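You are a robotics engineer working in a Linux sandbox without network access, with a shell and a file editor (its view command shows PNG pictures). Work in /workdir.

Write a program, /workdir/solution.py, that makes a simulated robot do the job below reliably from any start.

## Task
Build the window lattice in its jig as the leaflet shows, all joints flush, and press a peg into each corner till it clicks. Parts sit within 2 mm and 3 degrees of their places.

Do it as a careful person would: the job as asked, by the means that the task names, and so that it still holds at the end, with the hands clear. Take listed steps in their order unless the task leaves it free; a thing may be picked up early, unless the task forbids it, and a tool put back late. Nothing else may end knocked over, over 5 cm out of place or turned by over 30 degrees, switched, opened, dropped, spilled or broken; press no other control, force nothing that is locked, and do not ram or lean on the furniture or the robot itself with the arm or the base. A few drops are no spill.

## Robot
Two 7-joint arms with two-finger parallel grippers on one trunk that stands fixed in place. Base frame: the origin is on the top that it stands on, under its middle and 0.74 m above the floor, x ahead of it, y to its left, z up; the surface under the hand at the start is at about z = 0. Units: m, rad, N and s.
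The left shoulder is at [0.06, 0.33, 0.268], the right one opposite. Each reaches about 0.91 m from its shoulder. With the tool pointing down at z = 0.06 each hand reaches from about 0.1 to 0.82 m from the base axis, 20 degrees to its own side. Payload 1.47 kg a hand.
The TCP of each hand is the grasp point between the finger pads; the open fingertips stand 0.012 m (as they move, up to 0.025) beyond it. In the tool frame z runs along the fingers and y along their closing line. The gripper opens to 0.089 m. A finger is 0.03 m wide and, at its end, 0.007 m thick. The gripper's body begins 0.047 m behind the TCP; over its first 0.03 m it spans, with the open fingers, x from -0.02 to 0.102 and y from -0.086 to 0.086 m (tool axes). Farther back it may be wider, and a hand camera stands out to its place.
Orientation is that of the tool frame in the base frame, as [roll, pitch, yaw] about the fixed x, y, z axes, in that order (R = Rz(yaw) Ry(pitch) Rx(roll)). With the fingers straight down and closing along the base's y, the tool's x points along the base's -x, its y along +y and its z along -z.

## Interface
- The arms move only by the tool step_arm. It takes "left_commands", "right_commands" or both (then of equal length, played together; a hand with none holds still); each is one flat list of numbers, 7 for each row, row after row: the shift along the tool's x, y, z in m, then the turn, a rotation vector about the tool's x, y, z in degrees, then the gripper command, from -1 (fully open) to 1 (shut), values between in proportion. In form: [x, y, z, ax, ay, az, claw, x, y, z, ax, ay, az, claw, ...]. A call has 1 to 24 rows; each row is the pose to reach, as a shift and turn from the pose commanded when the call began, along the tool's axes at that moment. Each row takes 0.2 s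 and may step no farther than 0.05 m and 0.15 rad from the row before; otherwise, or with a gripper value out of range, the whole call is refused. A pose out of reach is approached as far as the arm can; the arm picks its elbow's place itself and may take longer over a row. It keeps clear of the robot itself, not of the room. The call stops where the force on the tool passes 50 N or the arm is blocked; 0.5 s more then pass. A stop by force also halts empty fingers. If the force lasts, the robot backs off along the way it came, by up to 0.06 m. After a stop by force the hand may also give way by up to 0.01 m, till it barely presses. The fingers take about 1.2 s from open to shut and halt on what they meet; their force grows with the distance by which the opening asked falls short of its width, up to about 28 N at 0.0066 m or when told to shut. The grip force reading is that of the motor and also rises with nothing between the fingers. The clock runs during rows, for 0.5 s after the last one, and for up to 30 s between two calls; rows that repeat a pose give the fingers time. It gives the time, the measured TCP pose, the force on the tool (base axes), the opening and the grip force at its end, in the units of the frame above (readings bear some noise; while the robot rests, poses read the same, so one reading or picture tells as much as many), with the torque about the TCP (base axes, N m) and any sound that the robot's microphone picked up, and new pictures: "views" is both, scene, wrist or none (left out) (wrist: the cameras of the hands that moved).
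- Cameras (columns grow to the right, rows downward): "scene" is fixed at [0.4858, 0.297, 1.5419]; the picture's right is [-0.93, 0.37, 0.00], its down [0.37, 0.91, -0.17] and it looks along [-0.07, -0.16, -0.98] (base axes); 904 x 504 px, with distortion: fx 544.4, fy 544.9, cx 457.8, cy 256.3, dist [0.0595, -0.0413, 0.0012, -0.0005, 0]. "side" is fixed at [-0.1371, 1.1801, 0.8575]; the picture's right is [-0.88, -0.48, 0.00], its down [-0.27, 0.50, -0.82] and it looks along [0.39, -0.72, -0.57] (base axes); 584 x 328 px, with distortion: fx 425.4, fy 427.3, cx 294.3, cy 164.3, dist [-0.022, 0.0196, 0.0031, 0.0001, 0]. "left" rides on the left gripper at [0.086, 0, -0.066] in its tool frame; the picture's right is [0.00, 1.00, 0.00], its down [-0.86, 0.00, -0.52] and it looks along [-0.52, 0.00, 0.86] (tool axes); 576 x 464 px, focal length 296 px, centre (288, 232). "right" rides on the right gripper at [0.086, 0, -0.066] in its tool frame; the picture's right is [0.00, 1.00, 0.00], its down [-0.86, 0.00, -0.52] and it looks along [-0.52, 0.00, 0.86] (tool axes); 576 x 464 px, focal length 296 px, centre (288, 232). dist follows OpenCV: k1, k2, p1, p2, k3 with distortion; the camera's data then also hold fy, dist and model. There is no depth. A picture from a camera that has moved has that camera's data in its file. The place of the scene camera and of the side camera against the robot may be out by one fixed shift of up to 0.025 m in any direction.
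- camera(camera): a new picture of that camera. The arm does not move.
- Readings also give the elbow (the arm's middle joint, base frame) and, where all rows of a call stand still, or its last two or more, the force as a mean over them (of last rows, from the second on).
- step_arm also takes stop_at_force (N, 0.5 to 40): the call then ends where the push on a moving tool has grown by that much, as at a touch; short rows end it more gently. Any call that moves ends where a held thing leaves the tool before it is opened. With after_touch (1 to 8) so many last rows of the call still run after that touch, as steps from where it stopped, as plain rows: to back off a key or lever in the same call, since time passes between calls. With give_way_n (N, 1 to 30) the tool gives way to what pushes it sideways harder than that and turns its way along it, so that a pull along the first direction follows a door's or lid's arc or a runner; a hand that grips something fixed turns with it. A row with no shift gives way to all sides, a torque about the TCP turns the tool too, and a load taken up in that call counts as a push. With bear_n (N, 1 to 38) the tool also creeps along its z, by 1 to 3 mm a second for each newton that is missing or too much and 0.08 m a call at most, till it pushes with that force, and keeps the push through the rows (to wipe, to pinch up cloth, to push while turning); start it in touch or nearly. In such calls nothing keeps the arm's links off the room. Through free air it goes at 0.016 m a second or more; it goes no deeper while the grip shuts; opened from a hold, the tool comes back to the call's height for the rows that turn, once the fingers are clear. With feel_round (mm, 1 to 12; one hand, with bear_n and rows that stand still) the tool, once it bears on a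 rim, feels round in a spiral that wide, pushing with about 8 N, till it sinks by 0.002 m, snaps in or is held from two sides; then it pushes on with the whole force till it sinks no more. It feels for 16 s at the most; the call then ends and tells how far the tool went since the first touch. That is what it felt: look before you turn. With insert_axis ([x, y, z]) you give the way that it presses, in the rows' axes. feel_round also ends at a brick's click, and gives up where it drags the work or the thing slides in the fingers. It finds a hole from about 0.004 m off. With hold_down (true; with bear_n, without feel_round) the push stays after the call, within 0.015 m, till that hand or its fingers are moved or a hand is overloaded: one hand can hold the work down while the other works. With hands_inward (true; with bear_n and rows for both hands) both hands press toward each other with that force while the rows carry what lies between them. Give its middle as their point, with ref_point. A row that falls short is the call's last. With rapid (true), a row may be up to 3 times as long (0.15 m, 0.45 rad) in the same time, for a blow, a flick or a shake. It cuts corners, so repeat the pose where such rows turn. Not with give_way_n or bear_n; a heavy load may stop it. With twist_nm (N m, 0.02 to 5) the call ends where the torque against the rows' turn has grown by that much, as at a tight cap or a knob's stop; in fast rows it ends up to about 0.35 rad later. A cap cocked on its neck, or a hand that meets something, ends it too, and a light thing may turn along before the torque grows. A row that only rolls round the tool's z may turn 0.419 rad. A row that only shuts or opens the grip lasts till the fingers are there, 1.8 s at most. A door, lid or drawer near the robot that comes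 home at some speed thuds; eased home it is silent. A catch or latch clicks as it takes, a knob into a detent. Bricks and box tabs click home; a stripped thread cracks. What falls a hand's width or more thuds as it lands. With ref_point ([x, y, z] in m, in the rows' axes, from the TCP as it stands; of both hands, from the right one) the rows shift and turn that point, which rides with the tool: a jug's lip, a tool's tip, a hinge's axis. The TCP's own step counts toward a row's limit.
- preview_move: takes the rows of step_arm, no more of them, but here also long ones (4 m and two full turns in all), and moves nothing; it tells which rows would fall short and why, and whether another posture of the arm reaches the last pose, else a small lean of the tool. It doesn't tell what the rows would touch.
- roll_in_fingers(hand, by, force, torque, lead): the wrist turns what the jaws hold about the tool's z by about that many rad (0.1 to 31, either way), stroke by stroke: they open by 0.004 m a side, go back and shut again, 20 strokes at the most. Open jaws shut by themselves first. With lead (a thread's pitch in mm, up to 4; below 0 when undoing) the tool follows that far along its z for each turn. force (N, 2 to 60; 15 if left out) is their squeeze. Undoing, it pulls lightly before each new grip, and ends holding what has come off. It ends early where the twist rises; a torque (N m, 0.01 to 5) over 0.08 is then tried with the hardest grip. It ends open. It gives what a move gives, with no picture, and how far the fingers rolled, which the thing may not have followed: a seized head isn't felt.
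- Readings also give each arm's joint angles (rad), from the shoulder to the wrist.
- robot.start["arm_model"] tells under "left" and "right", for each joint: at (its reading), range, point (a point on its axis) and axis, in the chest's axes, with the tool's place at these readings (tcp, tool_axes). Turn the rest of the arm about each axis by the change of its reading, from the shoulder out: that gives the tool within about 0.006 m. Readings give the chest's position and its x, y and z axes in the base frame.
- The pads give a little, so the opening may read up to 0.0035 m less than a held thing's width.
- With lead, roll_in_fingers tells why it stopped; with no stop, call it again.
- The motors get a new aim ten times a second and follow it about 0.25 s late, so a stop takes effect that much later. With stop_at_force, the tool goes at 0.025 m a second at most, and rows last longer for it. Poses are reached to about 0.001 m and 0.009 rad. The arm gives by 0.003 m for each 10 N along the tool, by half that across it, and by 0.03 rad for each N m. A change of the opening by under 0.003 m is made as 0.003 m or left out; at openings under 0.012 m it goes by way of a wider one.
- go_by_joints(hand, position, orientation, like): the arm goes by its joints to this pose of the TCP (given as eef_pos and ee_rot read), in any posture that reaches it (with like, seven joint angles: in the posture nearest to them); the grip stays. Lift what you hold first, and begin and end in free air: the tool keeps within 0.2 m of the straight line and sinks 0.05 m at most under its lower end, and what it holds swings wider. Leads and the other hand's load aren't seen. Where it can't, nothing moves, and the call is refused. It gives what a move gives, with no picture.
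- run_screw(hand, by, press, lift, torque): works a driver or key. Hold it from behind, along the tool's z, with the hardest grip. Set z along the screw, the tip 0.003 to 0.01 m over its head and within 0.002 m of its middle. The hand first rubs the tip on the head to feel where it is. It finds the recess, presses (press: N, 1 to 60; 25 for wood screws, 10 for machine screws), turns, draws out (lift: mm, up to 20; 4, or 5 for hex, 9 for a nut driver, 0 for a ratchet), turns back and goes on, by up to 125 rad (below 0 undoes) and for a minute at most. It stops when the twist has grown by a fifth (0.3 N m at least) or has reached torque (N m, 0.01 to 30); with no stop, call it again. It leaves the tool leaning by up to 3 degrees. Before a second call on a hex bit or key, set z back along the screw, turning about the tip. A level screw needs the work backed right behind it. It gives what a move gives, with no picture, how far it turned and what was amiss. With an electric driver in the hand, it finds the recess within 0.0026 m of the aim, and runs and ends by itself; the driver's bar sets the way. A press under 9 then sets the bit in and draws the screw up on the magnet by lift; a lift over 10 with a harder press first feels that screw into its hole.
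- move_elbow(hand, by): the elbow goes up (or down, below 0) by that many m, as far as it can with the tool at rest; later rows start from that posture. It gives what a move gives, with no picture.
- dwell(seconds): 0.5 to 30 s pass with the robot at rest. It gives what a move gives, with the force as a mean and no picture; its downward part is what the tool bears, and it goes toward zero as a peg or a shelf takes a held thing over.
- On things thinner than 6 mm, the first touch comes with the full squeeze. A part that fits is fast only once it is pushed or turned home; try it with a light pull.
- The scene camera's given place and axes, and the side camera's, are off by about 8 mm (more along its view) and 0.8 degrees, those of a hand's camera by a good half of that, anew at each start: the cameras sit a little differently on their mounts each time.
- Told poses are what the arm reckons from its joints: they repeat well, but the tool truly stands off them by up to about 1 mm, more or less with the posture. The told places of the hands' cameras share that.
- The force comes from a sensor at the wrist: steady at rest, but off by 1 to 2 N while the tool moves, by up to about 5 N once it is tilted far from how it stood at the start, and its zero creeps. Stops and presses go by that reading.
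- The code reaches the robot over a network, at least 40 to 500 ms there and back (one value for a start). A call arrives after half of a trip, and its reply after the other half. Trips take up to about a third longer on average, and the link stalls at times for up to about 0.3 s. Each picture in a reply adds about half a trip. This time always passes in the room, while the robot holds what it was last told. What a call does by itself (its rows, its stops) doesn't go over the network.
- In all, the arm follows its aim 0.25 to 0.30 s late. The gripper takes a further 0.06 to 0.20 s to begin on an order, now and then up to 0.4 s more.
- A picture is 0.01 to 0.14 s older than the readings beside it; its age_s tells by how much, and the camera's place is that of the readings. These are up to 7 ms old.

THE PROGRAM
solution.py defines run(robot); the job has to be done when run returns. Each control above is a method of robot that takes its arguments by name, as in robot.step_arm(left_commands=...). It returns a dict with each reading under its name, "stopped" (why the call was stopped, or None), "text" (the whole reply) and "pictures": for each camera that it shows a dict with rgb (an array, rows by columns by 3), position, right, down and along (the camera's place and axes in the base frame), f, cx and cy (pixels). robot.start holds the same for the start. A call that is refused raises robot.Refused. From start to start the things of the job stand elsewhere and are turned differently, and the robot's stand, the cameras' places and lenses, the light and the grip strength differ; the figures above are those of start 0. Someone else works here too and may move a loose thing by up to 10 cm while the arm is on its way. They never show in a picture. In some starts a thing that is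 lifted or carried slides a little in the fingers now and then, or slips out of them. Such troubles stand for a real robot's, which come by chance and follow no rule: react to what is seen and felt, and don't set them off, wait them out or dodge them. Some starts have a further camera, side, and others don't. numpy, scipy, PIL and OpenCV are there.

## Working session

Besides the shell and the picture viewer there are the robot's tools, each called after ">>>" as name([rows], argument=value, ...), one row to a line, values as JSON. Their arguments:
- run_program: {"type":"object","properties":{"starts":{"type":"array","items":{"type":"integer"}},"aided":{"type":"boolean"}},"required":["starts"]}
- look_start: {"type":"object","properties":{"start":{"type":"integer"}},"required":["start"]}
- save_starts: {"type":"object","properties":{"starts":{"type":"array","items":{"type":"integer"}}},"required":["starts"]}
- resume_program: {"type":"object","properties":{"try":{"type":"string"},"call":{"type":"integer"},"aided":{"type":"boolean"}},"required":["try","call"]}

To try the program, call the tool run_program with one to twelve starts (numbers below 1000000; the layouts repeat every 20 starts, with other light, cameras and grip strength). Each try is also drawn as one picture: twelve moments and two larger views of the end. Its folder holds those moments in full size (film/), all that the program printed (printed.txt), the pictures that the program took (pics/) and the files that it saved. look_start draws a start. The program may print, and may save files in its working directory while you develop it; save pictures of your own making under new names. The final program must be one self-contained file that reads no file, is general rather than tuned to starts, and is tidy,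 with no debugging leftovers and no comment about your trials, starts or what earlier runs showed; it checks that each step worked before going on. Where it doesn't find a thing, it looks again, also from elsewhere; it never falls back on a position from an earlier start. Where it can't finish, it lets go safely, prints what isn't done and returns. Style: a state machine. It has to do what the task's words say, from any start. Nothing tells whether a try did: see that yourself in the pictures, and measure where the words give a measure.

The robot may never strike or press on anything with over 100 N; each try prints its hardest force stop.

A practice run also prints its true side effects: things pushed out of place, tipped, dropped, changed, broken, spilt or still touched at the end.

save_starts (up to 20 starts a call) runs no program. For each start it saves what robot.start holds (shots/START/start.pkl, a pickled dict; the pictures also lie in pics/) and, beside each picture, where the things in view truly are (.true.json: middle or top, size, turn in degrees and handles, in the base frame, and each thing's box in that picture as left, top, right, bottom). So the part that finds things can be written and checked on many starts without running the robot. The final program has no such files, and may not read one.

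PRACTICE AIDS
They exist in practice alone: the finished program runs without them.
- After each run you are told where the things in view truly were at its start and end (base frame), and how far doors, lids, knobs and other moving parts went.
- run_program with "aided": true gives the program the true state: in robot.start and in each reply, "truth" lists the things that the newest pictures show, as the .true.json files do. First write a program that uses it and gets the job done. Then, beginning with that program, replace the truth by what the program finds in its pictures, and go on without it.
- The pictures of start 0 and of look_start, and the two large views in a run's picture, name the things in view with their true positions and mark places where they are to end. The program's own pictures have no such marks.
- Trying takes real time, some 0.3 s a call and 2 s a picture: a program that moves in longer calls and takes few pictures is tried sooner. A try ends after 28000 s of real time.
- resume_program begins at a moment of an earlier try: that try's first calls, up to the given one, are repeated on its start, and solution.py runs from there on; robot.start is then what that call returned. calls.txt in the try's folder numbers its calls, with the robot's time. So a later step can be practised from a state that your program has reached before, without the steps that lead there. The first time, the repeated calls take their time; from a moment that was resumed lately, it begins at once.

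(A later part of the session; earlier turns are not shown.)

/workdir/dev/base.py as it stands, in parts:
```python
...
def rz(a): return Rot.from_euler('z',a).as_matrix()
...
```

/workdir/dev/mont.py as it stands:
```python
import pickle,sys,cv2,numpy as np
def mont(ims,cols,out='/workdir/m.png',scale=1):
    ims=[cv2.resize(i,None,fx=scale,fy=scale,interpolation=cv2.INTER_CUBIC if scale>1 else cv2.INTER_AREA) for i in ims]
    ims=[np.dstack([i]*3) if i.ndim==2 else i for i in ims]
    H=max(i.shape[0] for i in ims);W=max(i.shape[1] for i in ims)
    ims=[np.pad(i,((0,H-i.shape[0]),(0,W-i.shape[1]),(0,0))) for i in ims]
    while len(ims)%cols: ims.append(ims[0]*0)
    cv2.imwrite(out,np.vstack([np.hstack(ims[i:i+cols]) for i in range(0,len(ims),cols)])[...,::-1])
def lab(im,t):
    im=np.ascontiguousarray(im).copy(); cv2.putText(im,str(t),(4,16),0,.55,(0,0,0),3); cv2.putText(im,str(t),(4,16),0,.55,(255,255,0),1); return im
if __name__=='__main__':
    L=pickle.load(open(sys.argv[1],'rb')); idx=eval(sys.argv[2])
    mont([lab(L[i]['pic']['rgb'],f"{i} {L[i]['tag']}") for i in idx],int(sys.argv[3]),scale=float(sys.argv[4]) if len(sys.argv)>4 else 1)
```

View /workdir/m.png

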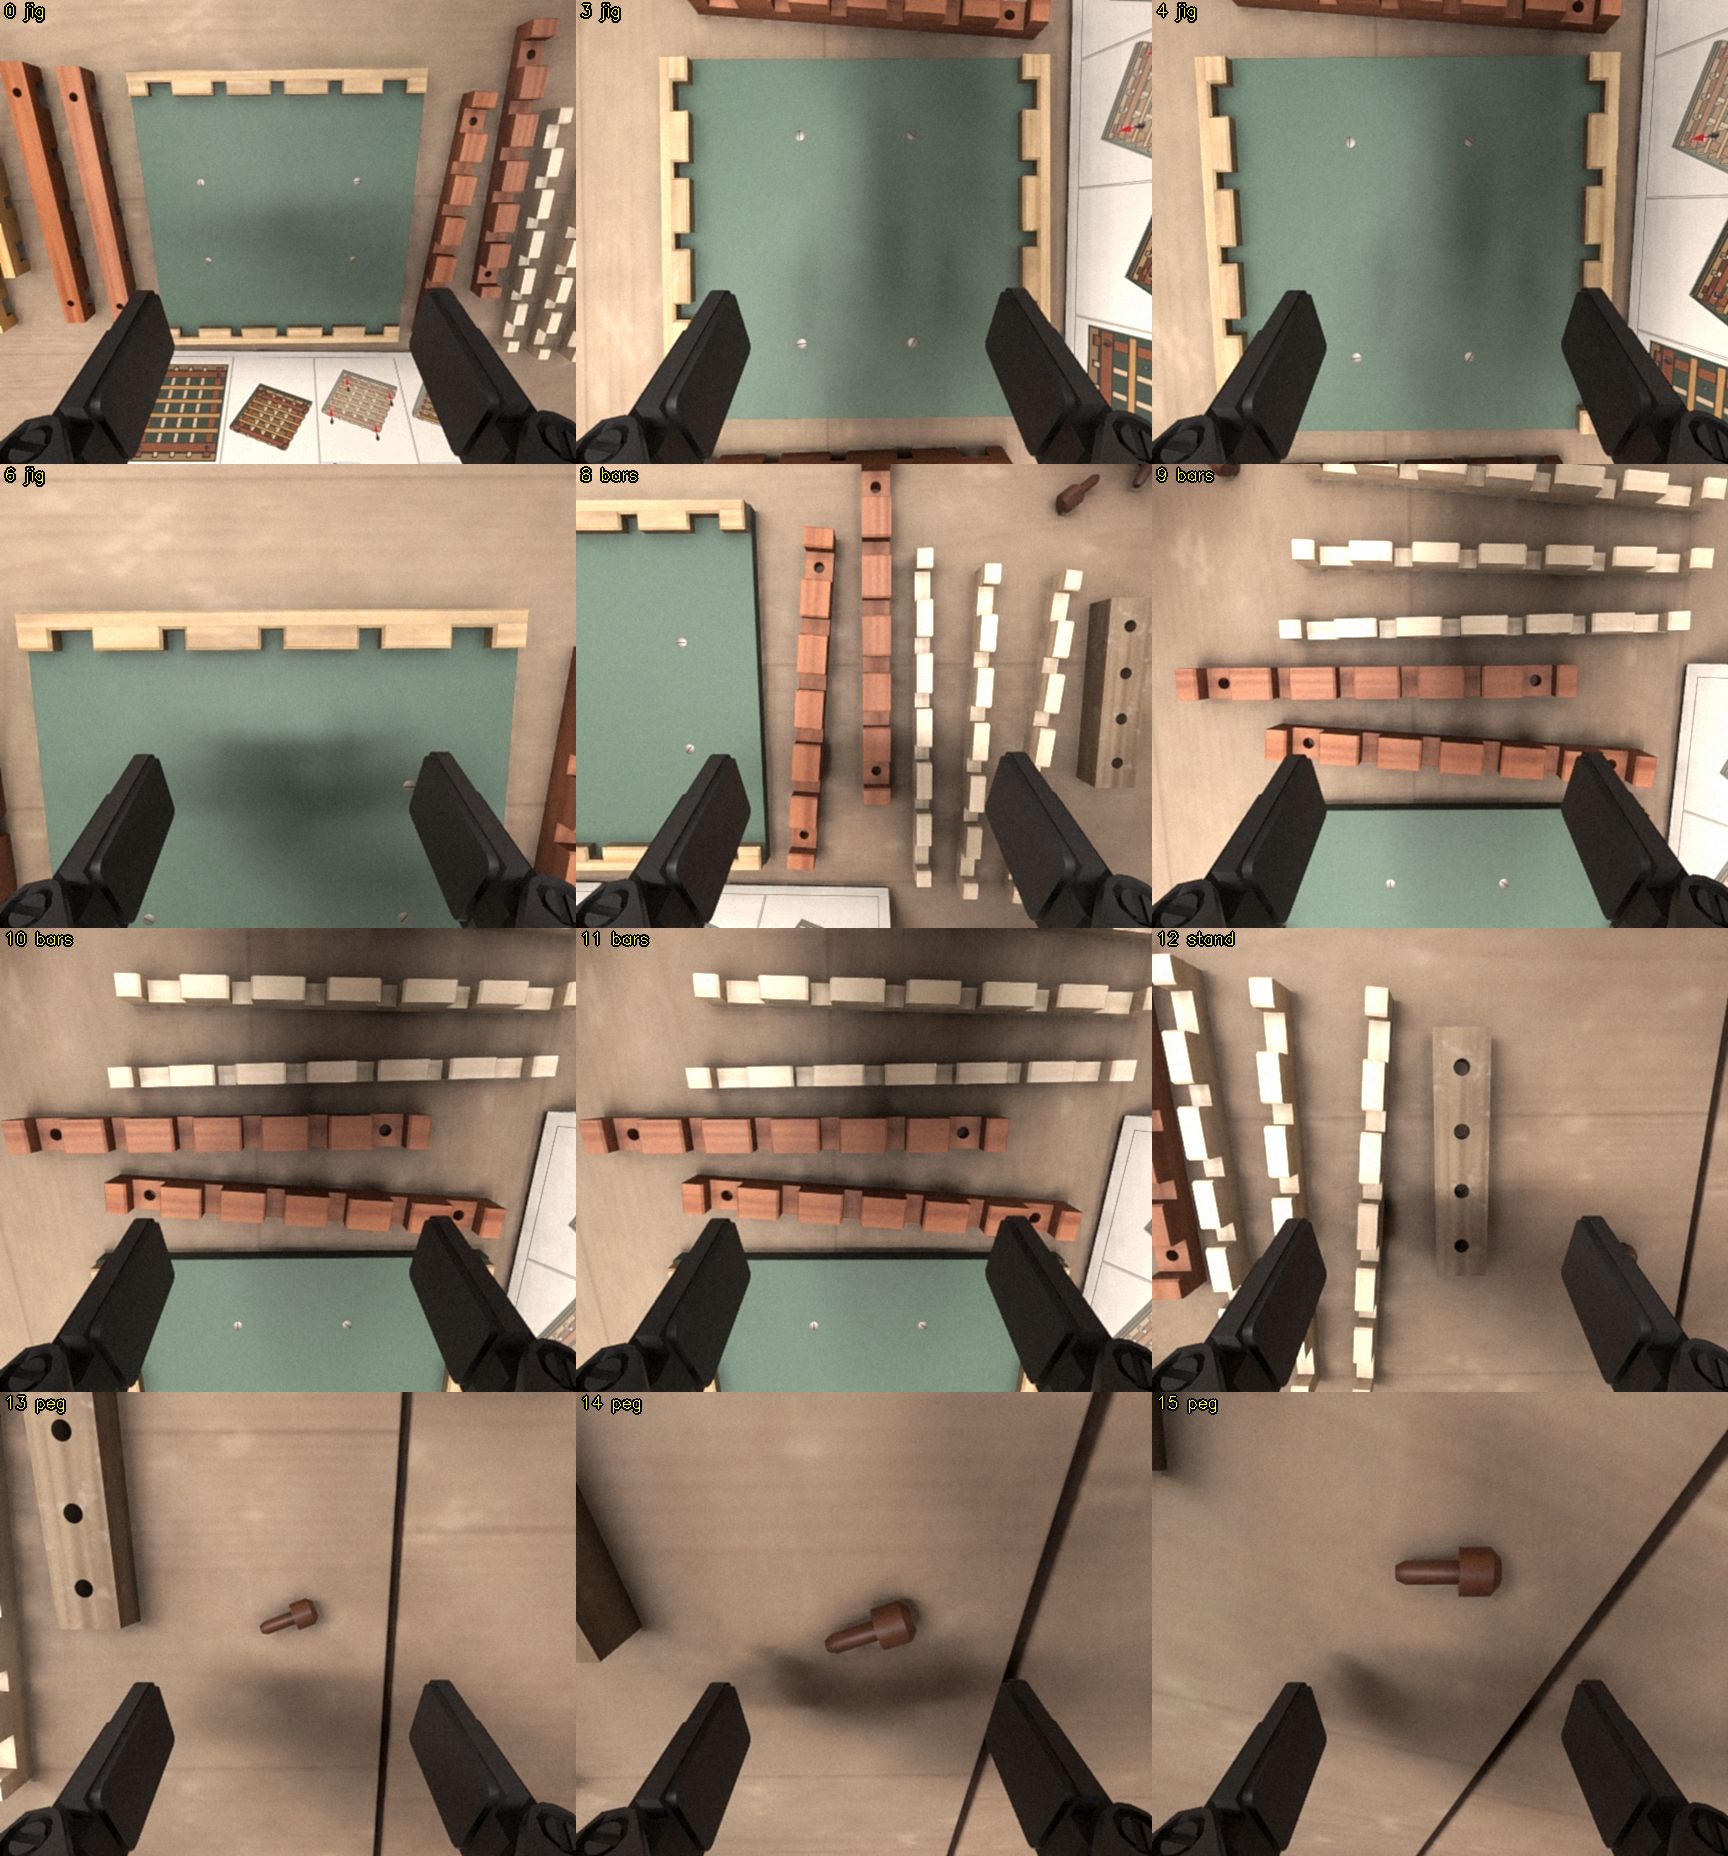

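```bash
cd /workdir; grep -E '^(left|right) t' runs/002_start3/printed.txt | head -22 | cut -c1-110; sed -n 25,45p runs/002_start3/printed.txt | grep -v '^left t' | cut -c1-400; head -12 runs/002_start3/calls.txt | cut -c1-200; python3 dev/mont.py runs/002_start3/log.pkl '[19,21,27,28,31,32,33,35,37]' 3
```

```text
right t 1.7 at [ 0.35   -0.3799  0.2791] err [ 0.   0.1 -0.9] [ 2.2 -2.   0. ] F [-0.3, 0.3, 0.0] T [-0.05, -0
left t 3.7 at [ 0.3543 -0.0206  0.2414] err [-0.6 -0.6  0.2] [ 1.5 -1.8 -2. ] F [0.0, -0.4, 0.1] T [0.07, 0.0,
left t 6.2 at [ 0.3632 -0.0015  0.2414] err [1.  0.7 0.2] [-4.4  1.9  3. ] F [0.3, -0.2, -0.2] T [0.04, 0.05, 
left t 8.5 at [ 0.3803 -0.0032  0.2121] err [ 0.3 -0.1 -0.3] [2.2 3.5 1.1] F [0.2, -0.1, 0.5] T [-0.01, 0.04, 
left t 10.2 at [ 0.3795 -0.06    0.1491] err [-0.5 -0.4 -0.1] [-4.1 -1.4  1.4] F [0.2, 0.0, 0.2] T [0.0, 0.02,
left t 11.3 at [ 0.3959 -0.043   0.1402] err [-74.1 -74.4  42.1] [298.5   1.2  -1.3] F [0.0, -0.2, 0.2] T [0.0
left t 13.2 at [0.2697 0.0319 0.0975] err [-0.3  0.5 -0.6] [ 6.5 -1.6  1.9] F [0.3, -0.2, 0.3] T [0.04, 0.05, 
left t 16.6 at [ 0.3011 -0.0203  0.093 ] err [-0.  -0.3  0.1] [-0.5 -3.3 -1.3] F [0.1, -0.1, 0.1] T [0.03, 0.0
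left t 18.4 at [ 0.4286 -0.0197  0.1069] err [0.5 0.3 0.1] [2.6 3.  1.6] F [-0.2, -0.3, 0.0] T [0.06, -0.03, 0
left t 20.9 at [0.3932 0.1999 0.1619] err [-0.6 -0.1 -0.6] [-5.1 -1.3  1.8] F [0.3, -0.4, 0.0] T [0.06, 0.04, 
left t 24.3 at [0.3695 0.1737 0.1314] err [-0.5  0.6 -1.2] [1.7 1.4 0.9] F [0.0, -0.2, 0.2] T [0.03, 0.0, 0.01
left t 25.6 at [0.372  0.1786 0.1259] err [ -8.  -20.   22.6] [477.5   0.9  -2.6] F [0.0, -0.4, 0.4] T [0.05, 
left t 26.6 at [0.3707 0.1807 0.1258] err [ -39.3 -167.9   22.5] [472.5   0.6   5.1] F [0.2, -0.1, 0.2] T [0.0
left t 30.1 at [0.3925 0.3897 0.1065] err [ 0.6 -0.3  1.4] [ 1.5 -2.1 -4.1] F [0.0, -0.4, 0.0] T [0.06, 0.01, 
left t 32.0 at [0.4712 0.506  0.0855] err [-0.5  1.   0.1] [ 1.5 -0.1  1. ] F [0.0, -0.4, -0.1] T [0.07, 0.0, 
left t 33.7 at [0.47   0.5043 0.0349] err [ 0.  -0.7 -0.1] [3.6 2.  3.6] F [0.1, 0.2, 0.3] T [-0.01, 0.01, 0.0
left t 35.3 at [0.4905 0.5206 0.0345] err [ 0.5  0.6 -0.5] [-4.8  2.5 -2.9] F [-0.3, -0.5, 0.1] T [0.07, -0.05
left t 37.4 at [0.4904 0.5206 0.0345] err [-0.1  0.   0. ] [-0.  0. -2.] F [-0.4, -0.5, 0.0] T [0.07, -0.06, 0
left t 39.2 at [0.4904 0.5206 0.0344] err [ 0.   0.  -0.1] [0. 0. 0.] F [-0.4, -0.4, 0.1] T [0.06, -0.06, 0.01
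left t 41.1 at [0.4904 0.5207 0.0344] err [0.  0.1 0. ] [0. 0. 0.] F [-0.4, -0.4, 0.0] T [0.06, -0.06, 0.01] w
left t 43.0 at [0.4906 0.5206 0.0355] err [ 0.2 -0.1  1.1] [0. 0. 0.] F [-0.2, -0.3, 0.2] T [0.04, -0.03, 0.0]
left t 44.8 at [0.4906 0.5206 0.0354] err [ 0.   0.  -0.1] [0. 0. 0.] F [-0.2, -0.3, 0.2] T [0.04, -0.03, 0.0]
dict_keys(['stopped', 'text', 'taken', 'truth', 'pictures'])
1 1.7 s step_arm
2 3.7 s step_arm
3 3.9 s camera
4 6.2 s step_arm
5 6.3 s camera
6 8.5 s step_arm
7 8.7 s camera
8 10.2 s step_arm
9 10.3 s camera
10 11.3 s step_arm
11 11.4 s camera
12 13.2 s step_arm
```

View /workdir/m.png

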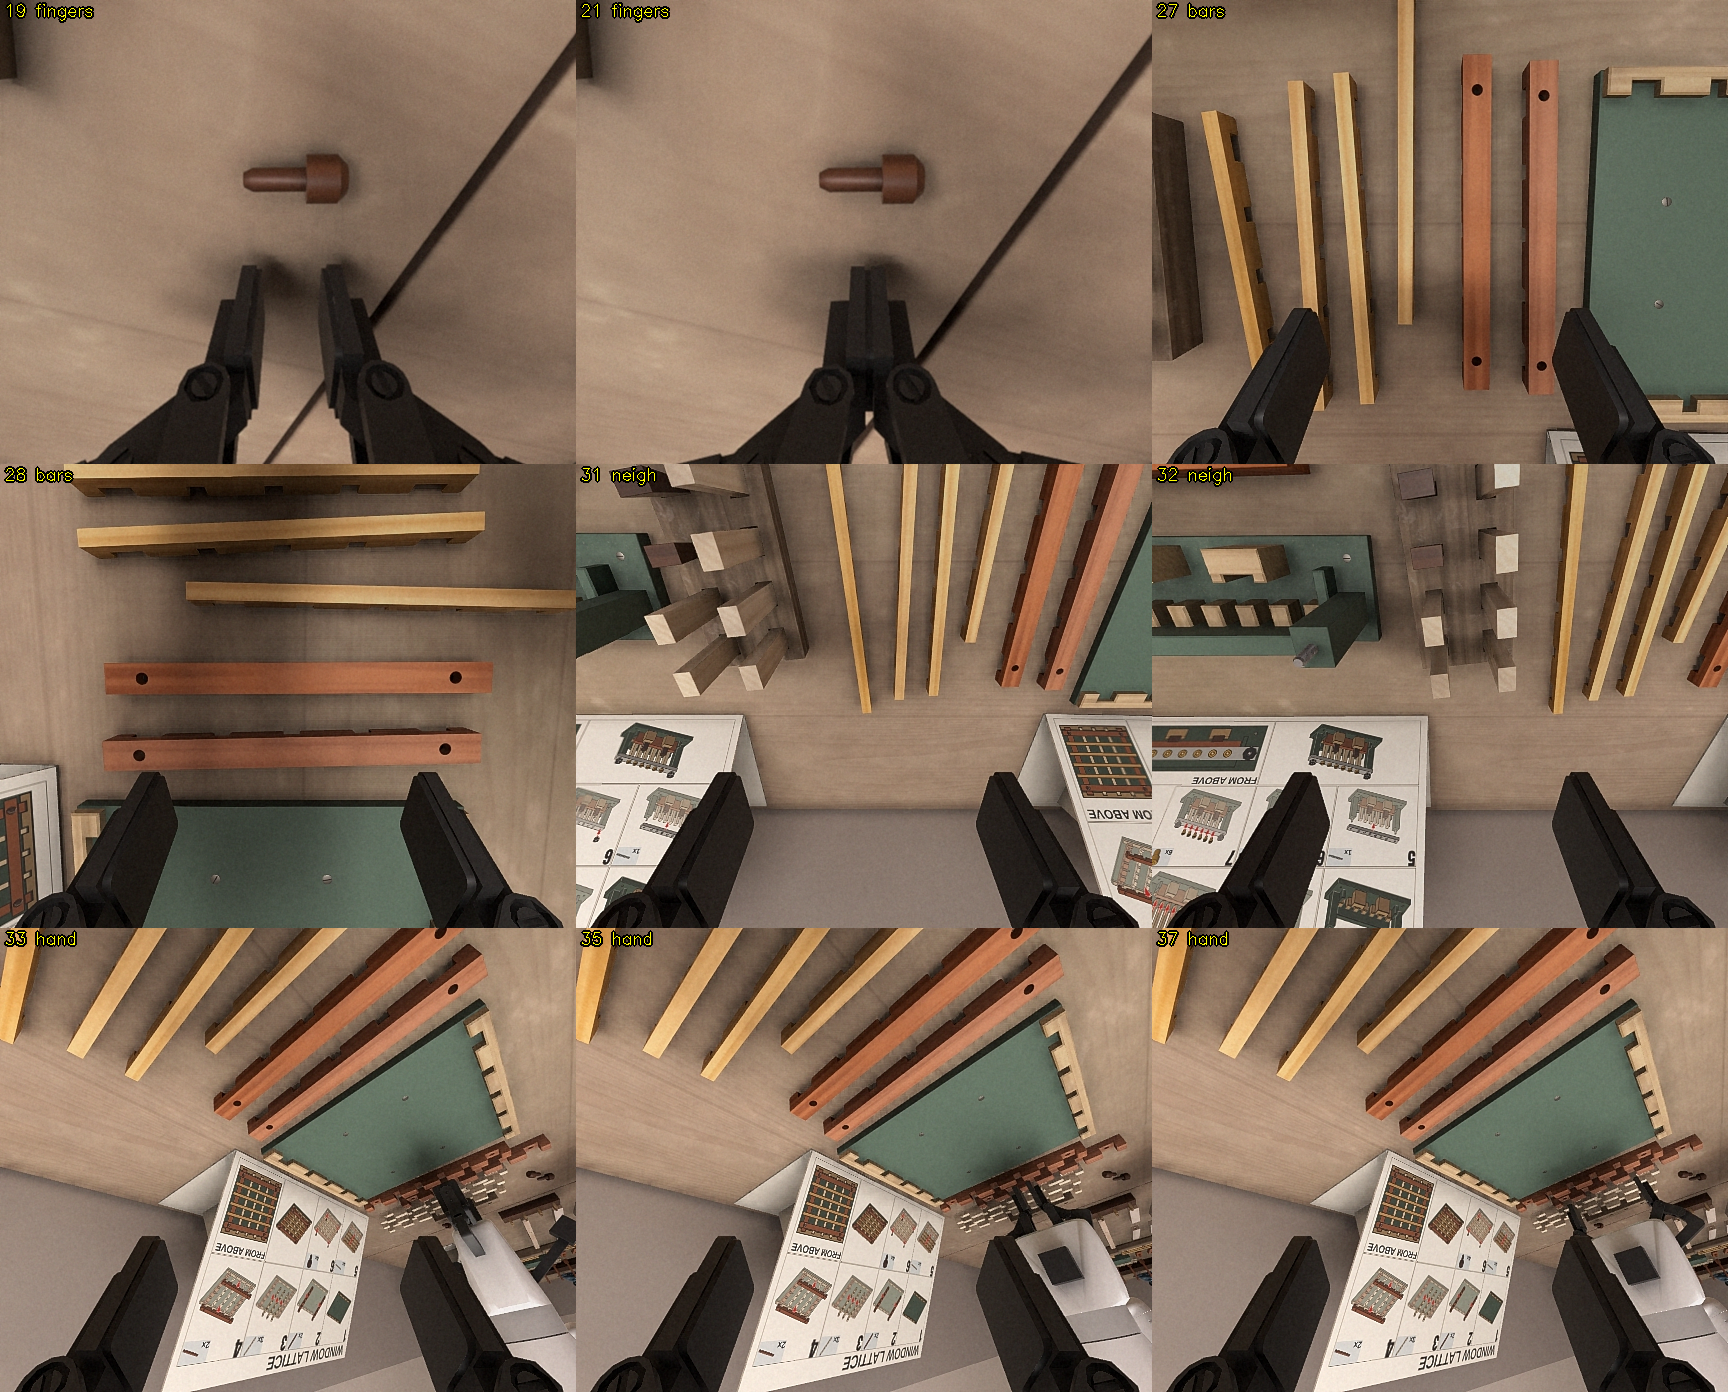

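```bash
cd /workdir; cat > dev/geo0.py <<'E'
import sys; sys.path.insert(0,'/workdir/dev')
from base import *; from mont import *
L=pickle.load(open('runs/002_start3/log.pkl','rb'))
for i in [0,1,2,3,4,5,8,22,23,24,25,29]:
    l=L[i];h=l['cam'];p=l['pic'];st=l['state']
    R=Rot.from_euler('xyz',st[h+'_ee_rot']).as_matrix();t=np.array(st[h+'_eef_pos'])
    C=np.stack([p['right'],p['down'],p['along']],1)
    print(i,h,np.round(R.T@(p['position']-t)*1e3,2),np.round(Rot.from_matrix(R.T@C).as_rotvec(),4),p['age_s'],st[h+'_joint angles'])
print(L[0]['state']['truth'][0] if isinstance(L[0]['state']['truth'],list) else L[0]['state']['truth'], L[0]['state']['taken'],L[0]['state']['text'])
def rect(p,x0,x1,y0,y1,z,res):
    xs=np.arange(x1,x0,-res);ys=np.arange(y1,y0,-res)
    X,Y=np.meshgrid(xs,ys,indexing='ij');P=np.stack([X,Y,X*0+z],-1)-p['position']
    d=P@p['along'];u=P@p['right']/d*p['f']+p['cx']-.5;v=P@p['down']/d*p['f']+p['cy']-.5
    return cv2.remap(p['rgb'],u.astype('f4'),v.astype('f4'),cv2.INTER_CUBIC)
a=cv2.resize(L[6]['pic']['rgb'][135:205,0:300],None,fx=5,fy=5,interpolation=cv2.INTER_CUBIC)
b=cv2.resize(L[10]['pic']['rgb'][40:240,0:300],None,fx=5,fy=5,interpolation=cv2.INTER_CUBIC)
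cv2.imwrite('m.png',np.vstack([a,b])[...,::-1])
E
python3 dev/geo0.py
```

```text
0 left [ 86.76   0.5  -65.91] [-0.4256 -0.427   1.5296] 0.047 [0.84, 0.098, -0.061, 1.866, 0.19, 1.37, -2.421]
1 left [ 87.11   0.1  -65.61] [-0.4278 -0.4269  1.5291] 0.032 [0.435, 0.148, 0.415, 1.806, -0.037, 1.459, -3.061]
2 left [ 86.73  -0.52 -65.64] [-0.4266 -0.4258  1.529 ] 0.02 [-0.215, 1.26, 1.861, 1.772, -1.175, 2.04, -3.061]
3 left [ 86.83  -0.21 -65.5 ] [-0.4281 -0.4252  1.5288] 0.032 [0.218, 1.41, 1.74, 1.389, -1.4, 2.302, -3.058]
4 left [ 86.79  -0.49 -65.33] [-0.4249 -0.4237  1.5288] 0.034 [0.152, 1.609, 1.944, 1.496, -1.602, 2.414, -3.063]
5 left [ 8.679e+01 -3.000e-02 -6.595e+01] [-0.4263 -0.4255  1.5283] 0.029 [-0.349, 1.735, 1.871, 2.32, -1.41, 2.068, -2.719]
8 left [ 86.36   0.5  -65.29] [-0.4262 -0.4262  1.5277] 0.033 [-0.909, 1.653, 1.941, 2.047, -1.016, 2.075, -1.803]
22 right [ 86.05   0.25 -67.3 ] [-0.4258 -0.4259  1.5286] 0.029 [1.716, 0.0, -0.997, 1.981, 0.173, 1.358, -2.478]
23 right [ 8.547e+01 -3.000e-02 -6.723e+01] [-0.4259 -0.4265  1.5289] 0.031 [-0.517, 0.208, 1.374, 1.909, -0.173, 1.463, -3.0]
24 right [ 86.15  -0.48 -66.94] [-0.4248 -0.4259  1.5301] 0.033 [-0.342, 1.299, 1.922, 1.892, -1.173, 2.065, -3.063]
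25 right [ 86.76  -0.85 -67.33] [-0.4256 -0.4258  1.5285] 0.045 [0.051, 1.264, 1.623, 1.573, -1.22, 2.161, -3.056]
29 right [ 86.54  -0.53 -66.73] [-0.4239 -0.425   1.5292] 0.032 [-0.668, 2.054, 2.138, 2.407, -1.47, 2.672, -3.06]
{'name': 'lattice stile', 'centre': [0.383, 0.155, 0.011], 'size': [0.276, 0.022, 0.022], 'yaw': -5.0, 'tilt': 0, 'foot_top_z': [0.0, 0.022]}  taken
```

View /workdir/m.png

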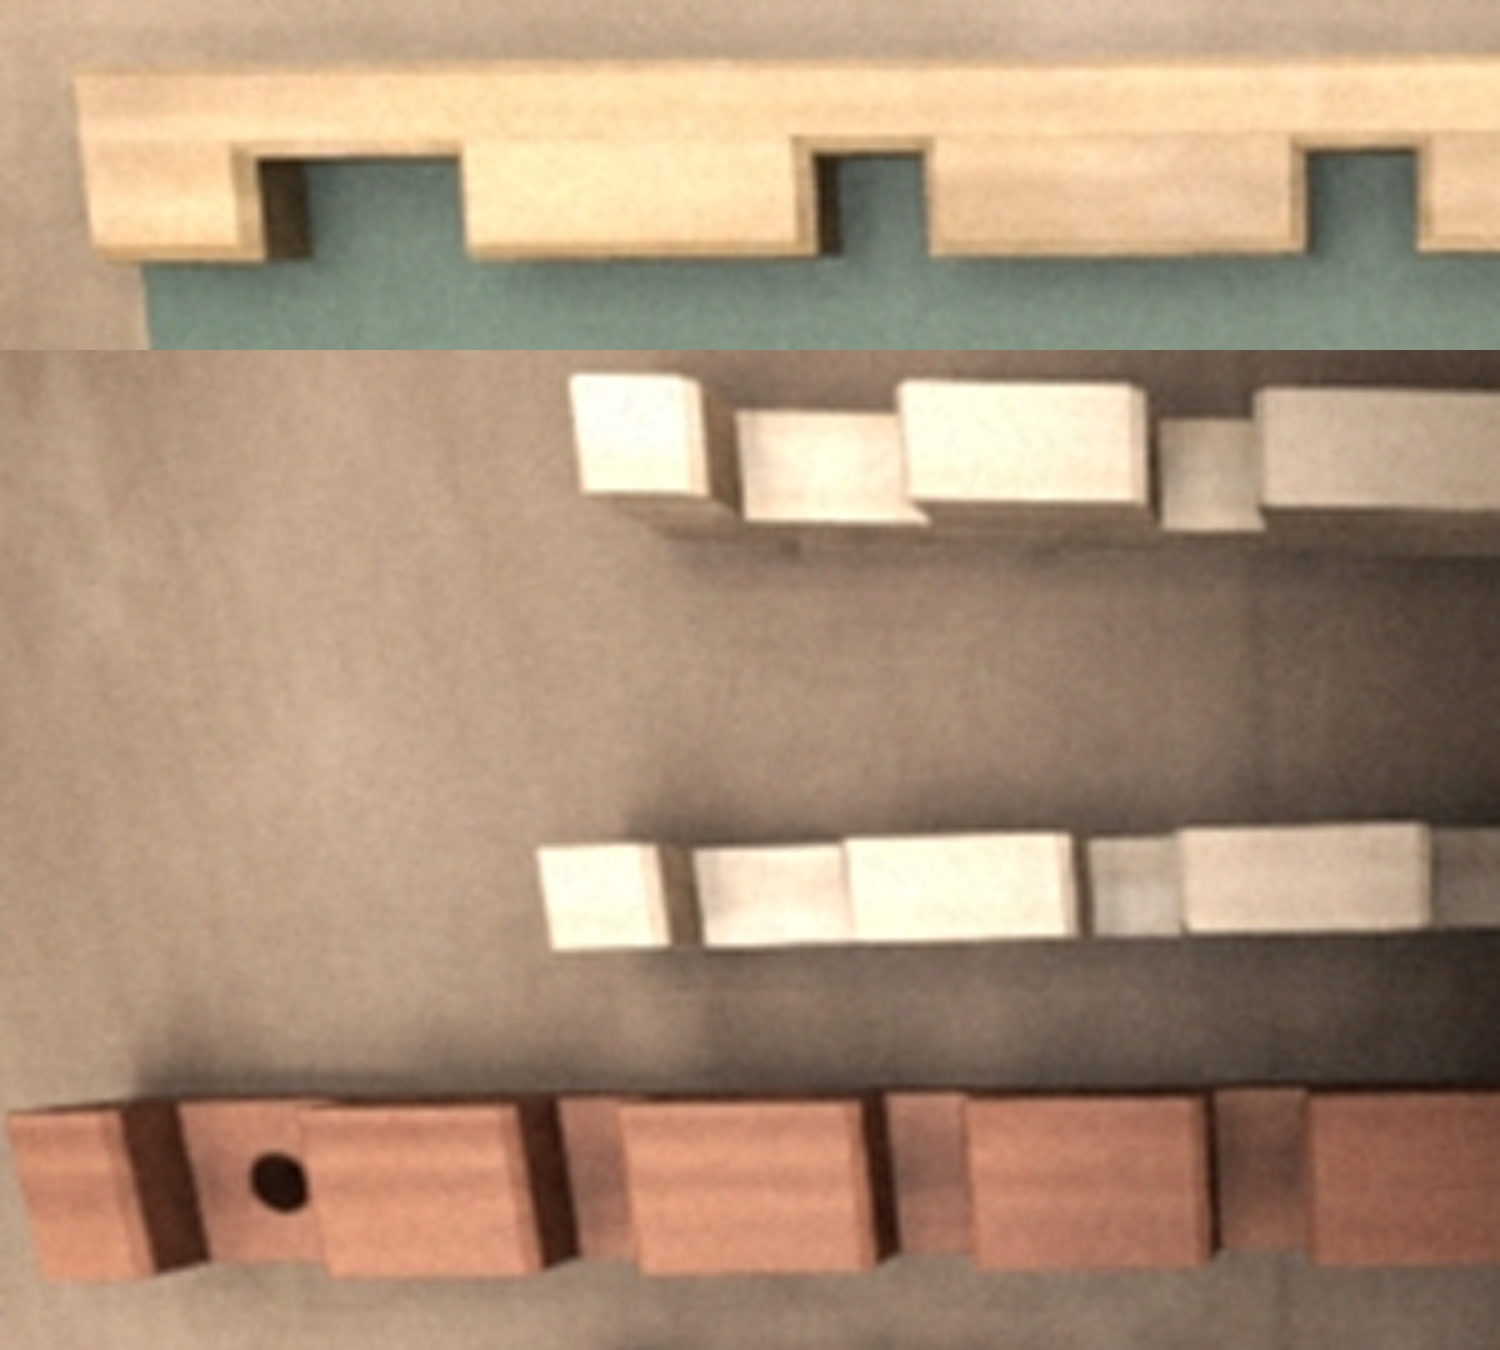

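```bash
cd /workdir; cat > dev/geo1.py <<'E'
import sys; sys.path.insert(0,'/workdir/dev')
from base import *; from mont import *
from scipy.optimize import least_squares
from scipy.ndimage import map_coordinates
np.set_printoptions(suppress=True,precision=3,linewidth=160)
L=pickle.load(open('runs/002_start3/log.pkl','rb'))
def proj(p,c,P,f=0,k=0):
    C=np.stack([p['right'],p['down'],p['along']],1); o=p['position']+C@c[:3]*1e-3; C=C@Rot.from_rotvec(c[3:6]*1e-3).as_matrix()
    Q=(P-o)@C; n=Q[:,:2]/Q[:,2:]; n=n*(1+k*1e-3*(n**2).sum(1,keepdims=True))
    return n*(p['f']+f)+[p['cx']-.5,p['cy']-.5]
G0=dict(x=383,y=-20,a=0,zp=12,zc=22,xb=138.5,xf=127,xo=147,yo=137,ys=110,ws=11.5,yb=55,wb=6.5,zt=24,sx=45,sy=82)
def jig(g):
    S=[]
    for s in(1,-1):
        ys=[-g['yo']]
        for c,w in[(-g['ys'],g['ws']),(-g['yb'],g['wb']),(0,g['wb']),(g['yb'],g['wb']),(g['ys'],g['ws'])]:
            ys+=[c-w,c+w]
            S+=[((s*g['xb'],c-w,g['zc']),(s*g['xb'],c+w,g['zc']),3)]
            for y in(c-w,c+w): S+=[((s*g['xb'],y,g['zc']),(s*g['xf'],y,g['zc']),3)]
        ys+=[g['yo']]
        for a,b in zip(ys[::2],ys[1::2]): S+=[((s*g['xf'],a,g['zc']),(s*g['xf'],b,g['zc']),4)]
        S+=[((s*g['xo'],-g['yo'],g['zt']),(s*g['xo'],g['yo'],g['zt']),20)]
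        S+=[((-110,s*g['yo'],g['zp']),(110,s*g['yo'],g['zp']),20)]
    return S
def samples(S,x,y,a):
    P=[];D=[]
    for A,B,n in S:
        A=np.array(A,float);B=np.array(B,float)
        for t in (np.arange(n)+1)/(n+1): P.append(A+(B-A)*t);D.append((B-A)/np.linalg.norm(B-A))
    R=rz(np.radians(a)); return (np.array(P)@R.T+[x,y,0])*1e-3,np.array(D)@R.T
def search(im,uv,n,r):
    t=np.arange(-r-1,r+1.01,.25); tt=np.stack([-n[:,1],n[:,0]],1)
    v=0
    for k in(-1,0,1):
        q=uv[:,None]+n[:,None]*t[None,:,None]+k*tt[:,None]
        v=v+cv2.remap(im,q[...,0].astype('f4'),q[...,1].astype('f4'),cv2.INTER_CUBIC)/3
    g=np.linalg.norm(v[:,4:]-v[:,:-4],axis=2); t=t[2:-2]
    i=g[:,2:-2].argmax(1)+2; k=np.arange(len(i)); a,b,c=g[k,i-2],g[k,i],g[k,i+2]
    d=t[i]+.5*np.clip(.5*(a-c)/(a-2*b+c-1e-9),-1,1)
    ok=(b>10)&(b>=a)&(b>=c)&(uv[:,0]>8)&(uv[:,0]<568)&(uv[:,1]>8)&(uv[:,1]<456)&~((uv[:,1]>280)&(abs(uv[:,0]-288)>105))
    return uv+n*d[:,None],ok
def fit(model,G0,views,cal,freecal,sched,show=None):
    keys=list(G0); g=dict(G0); ims={i:L[i]['pic']['rgb'].astype('f4') for i in views}
    cal=cal.copy()
    cc=lambda cal,i:cal[:6] if L[i]['cam']=='left' else cal[6:12]
    for r,free in sched:
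        free=free or keys
        P,D=samples(model(g),g['x'],g['y'],g['a']); M={}
        for i in views:
            uv=proj(L[i]['pic'],cc(cal,i),P,*cal[12:]); d=proj(L[i]['pic'],cc(cal,i),P+D*1e-3,*cal[12:])-uv; d/=np.linalg.norm(d,axis=1)[:,None]; n=np.stack([-d[:,1],d[:,0]],1)
            M[i]=(*search(ims[i],uv,n,r),n)
        def res(x,split=False):
            gg=dict(g);gg.update(zip(free,x)); c=cal.copy(); c[:freecal]=x[len(free):]
            P,_=samples(model(gg),gg['x'],gg['y'],gg['a'])
            o=[((proj(L[i]['pic'],cc(c,i),P,*c[12:])-q)*n).sum(1)[ok] for i,(q,ok,n) in M.items()]
            return o if split else np.concatenate(o+[c[:12]/10,c[12:]*(10 if r>2 else .01)])
        s=least_squares(res,np.r_[[g[k] for k in free],cal[:freecal]],loss='cauchy',f_scale=max(.3,r/5))
        g.update(zip(free,s.x)); cal[:freecal]=s.x[len(free):]
    print({k:round(float(v),2) for k,v in g.items()}); print(cal,[(len(o),round(float(np.median(abs(o))),2)) for o in res(s.x,True)])
    if show:
        out=[]
        for i in show:
            im=cv2.resize(L[i]['pic']['rgb'],None,fx=1.5,fy=1.5)
            for u in proj(L[i]['pic'],cc(cal,i),P,*cal[12:]): cv2.circle(im,tuple(np.int32(((u+.5)*1.5-.5)*16)),16,(0,0,255),-1,cv2.LINE_AA,4)
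            out.append(im)
        mont(out,2)
    return g,cal
if __name__=='__main__':
    xy=['x','y','a']
    g,cal=fit(jig,G0,[0,1,2,3,4,5,6,7,22,23,24,25,26],np.zeros(14),14,[(10,xy),(8,xy),(6,xy),(5,xy),(4,xy),(4,None),(3,None),(2,None),(1.5,None)],[0,6,25,7])
    pickle.dump((g,cal),open('dev/g1.pkl','wb'))
E
python3 dev/geo1.py
```

```text
{'x': 380.47, 'y': -29.62, 'a': 0.43, 'zp': 13.47, 'zc': 19.39, 'xb': 145.09, 'xf': 133.76, 'xo': 153.57, 'yo': 140.69, 'ys': 109.4, 'ws': 11.17, 'yb': 53.79, 'wb': 6.15, 'zt': 21.37, 'sx': -616321093.12, 'sy': -1191903474.71}
[-1.853  1.105  2.984 -9.021  3.429 -0.744 -0.069 -5.815 -2.627  4.411 -2.328 -6.503  2.071 -0.528] [(153, 0.28), (168, 0.19), (124, 0.19), (114, 0.34), (100, 0.29), (75, 0.38), (32, 0.22), (46, 0.51), (166, 0.24), (178, 0.18), (138, 0.37), (118, 0.27), (55, 0.71)]
```

View /workdir/m.png

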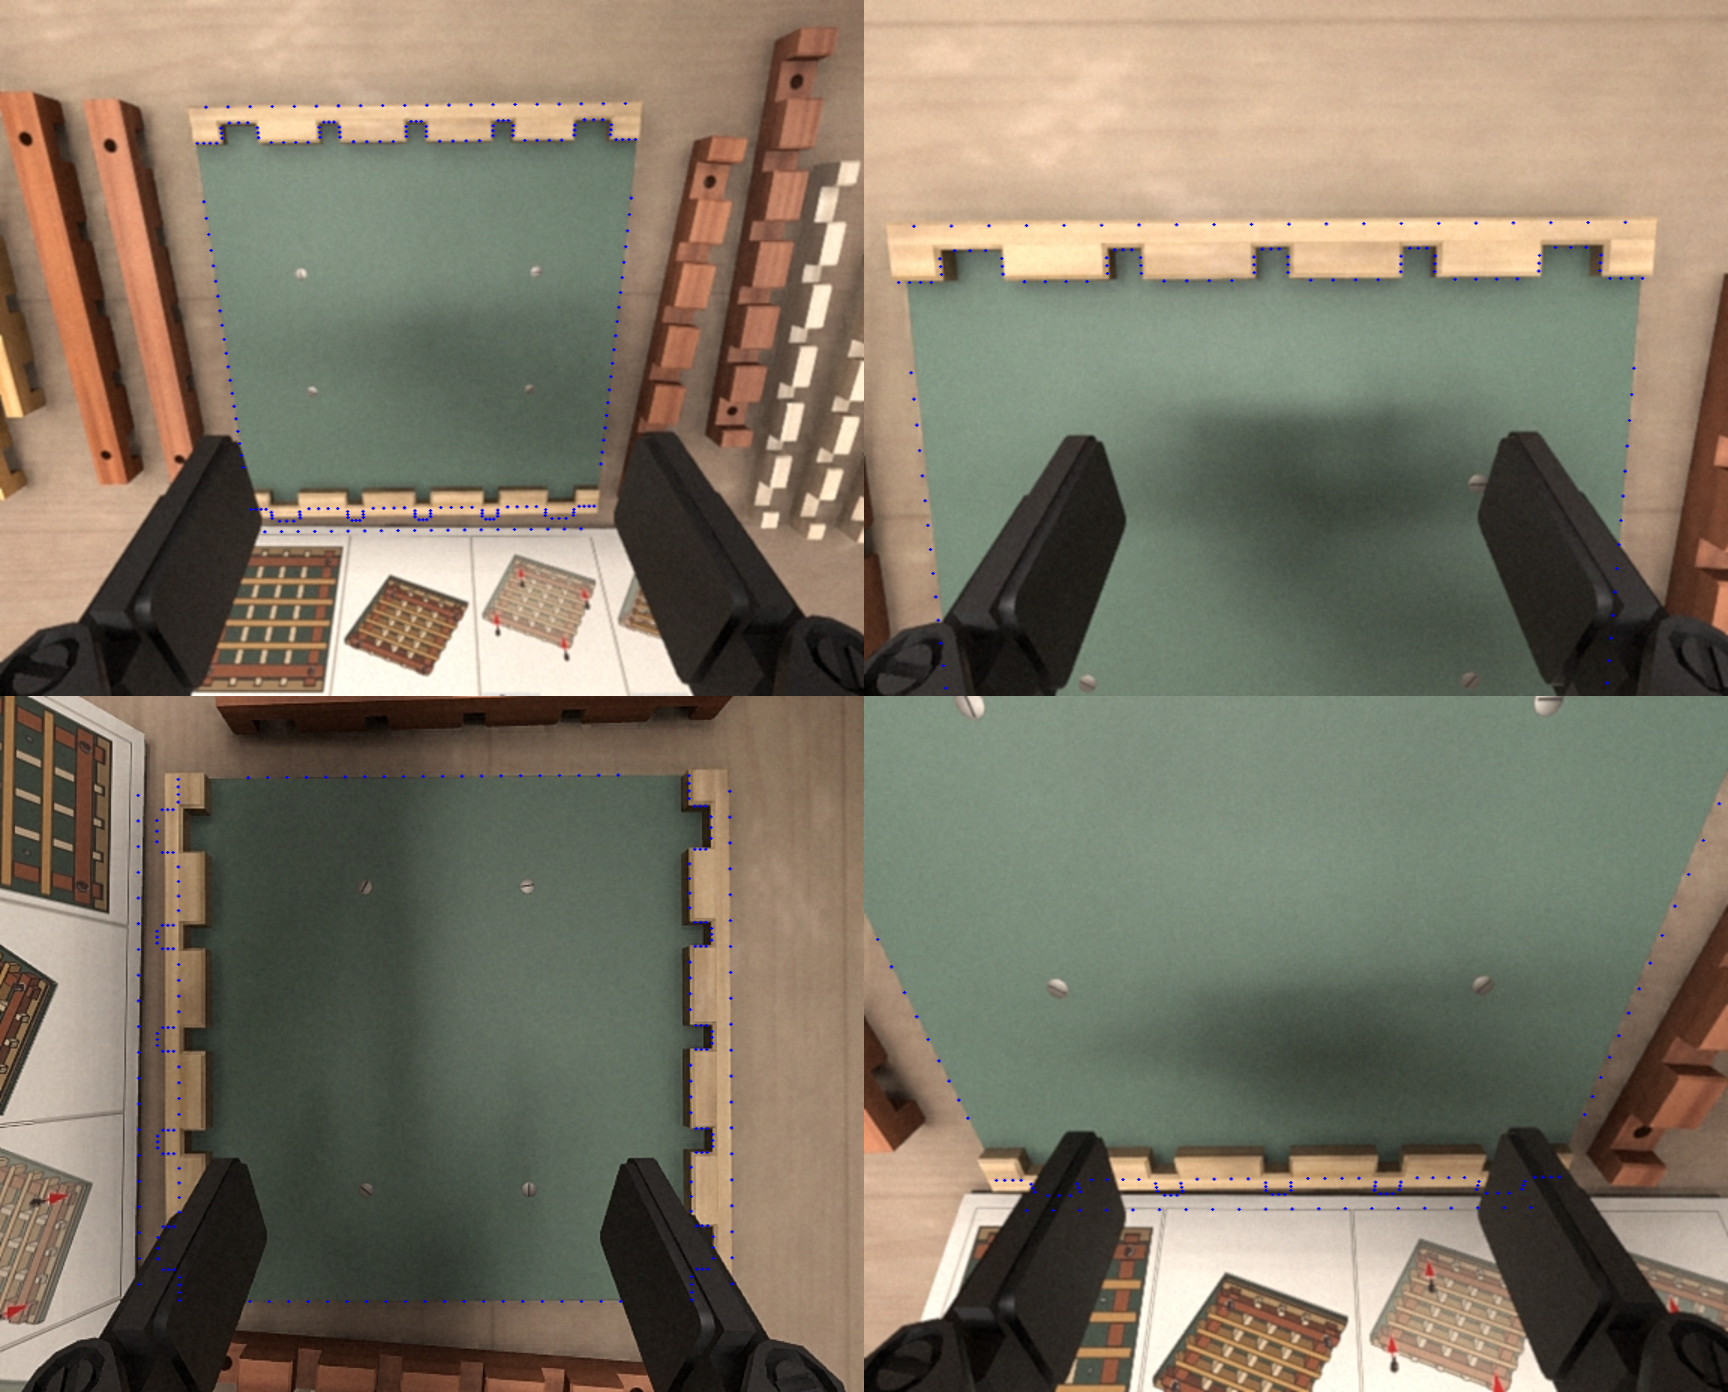

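```bash
cd /workdir; cat > dev/geo2.py <<'E'
from geo1 import *
G0=dict(x=373,y=-30,a=0,zp=12,zc=22,xb=138.5,xf=127,xo=148,yo=140,ys=110,ws=11.5,yb=55,wb=6.5,zt=24)
xy=['x','y','a']
g,cal=fit(jig,G0,[0,1,2,3,4,5,6,7,22,23,24,25,26],np.zeros(14),14,[(8,xy),(6,xy),(5,xy),(4,xy),(4,None),(3,None),(2,None),(1.5,None)])
g,cal=fit(jig,g,[0,1,2,3,4,5,6,7,22,23,24,25,26],cal*np.r_[[1]*12,0,0],12,[(3,None),(2,None),(1.5,None)])
def low(g):
    S=[];xs=[-g['L']]
    for c,w in[(-g['c3'],g['w3']),(-g['c2'],g['w1']),(-g['c1'],g['w1']),(g['c1'],g['w1']),(g['c2'],g['w1']),(g['c3'],g['w3'])]: xs+=[c-w,c+w]
    xs+=[g['L']]
    for a,b in zip(xs[::2],xs[1::2]):
        for s in(1,-1): S+=[((a,s*g['W'],g['z']),(b,s*g['W'],g['z']),4)]
    for i,x in enumerate(xs):
        z=g['z'] if i in(0,len(xs)-1) else g['zc']
        S+=[((x,-g['W'],z),(x,g['W'],z),3)]
    return S
for x,y,a,W in[(383,155,-5,11),(325,208,0,11),(398,246,1,6),(410,292,-2,6)]:
    fit(low,dict(x=x,y=y,a=a,L=138,W=W,z=22,zc=20.5,c1=22.5,c2=67.5,c3=112.5,w1=6.5,w3=11.5),[0,8,9,10,12],cal,0,[(5,xy),(4,xy),(3,None),(2,None),(1.5,None)])
def up(g):
    return [((-g['L'],s*g['W'],g['z']),(g['L'],s*g['W'],g['z']),30) for s in(1,-1)]+[((s*g['L'],-g['W'],g['z']),(s*g['L'],g['W'],g['z']),4) for s in(1,-1)]
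for x,y,a,W in[(357,-218,1,11),(353,-271,0,11),(365,-370,3,6)]:
    fit(up,dict(x=x,y=y,a=a,L=136,W=W,z=22),[27,28,29,31,22],cal,0,[(5,xy),(4,xy),(3,None),(2,None),(1.5,None)])
pickle.dump((g,cal),open('dev/g1.pkl','wb'))
def rect(i,o,ex,ey,w,h,res):
    X,Y=np.meshgrid(np.arange(-w,w,res),np.arange(-h,h,res));P=(np.array(o)+X[...,None]*np.array(ex)+Y[...,None]*np.array(ey))*1e-3
    uv=proj(L[i]['pic'],cal[:6] if L[i]['cam']=='left' else cal[6:12],P.reshape(-1,3)).reshape(*X.shape,2).astype('f4')
    im=cv2.remap(L[i]['pic']['rgb'],uv[...,0],uv[...,1],cv2.INTER_CUBIC)
    im=np.uint8(255*(im/255)**.7)
    for k in range(-w,w):
        im[:(20 if k%10==0 else 12 if k%5==0 else 5),int(round((k+w)/res))]=(0,0,255)
    for k in range(-h,h):
        im[int(round((k+h)/res)),:(20 if k%10==0 else 12 if k%5==0 else 5)]=(0,0,255)
    return im
a=np.radians(-69)
mont([rect(19,[446,505,8],[np.cos(a),np.sin(a),0],[np.sin(a),-np.cos(a),0],25,12,1/15),rect(27,[357-110,-220,22],[1,0,0],[0,-1,0],25,12,1/15),
rect(12,[373,400,22],[1,0,0],[0,-1,0],75,36,1/5),rect(25,[357-75,-218+10,11],[1,0.017,0],[0,0,-1],75,20,1/5)],2)
E
cd dev; ln -s ../runs runs; cd ..; PYTHONPATH=dev python3 dev/geo2.py
```

```text
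Traceback (most recent call last):
  File "/workdir/dev/geo2.py", line 1, in <module>
    from geo1 import *
  File "/workdir/dev/geo1.py", line 2, in <module>
    from base import *; from mont import *
    ^^^^^^^^^^^^^^^^^^
  File "/workdir/dev/base.py", line 1, in <module>
    import numpy as np, cv2, pickle, time
ModuleNotFoundError: No module named 'cv2'
```

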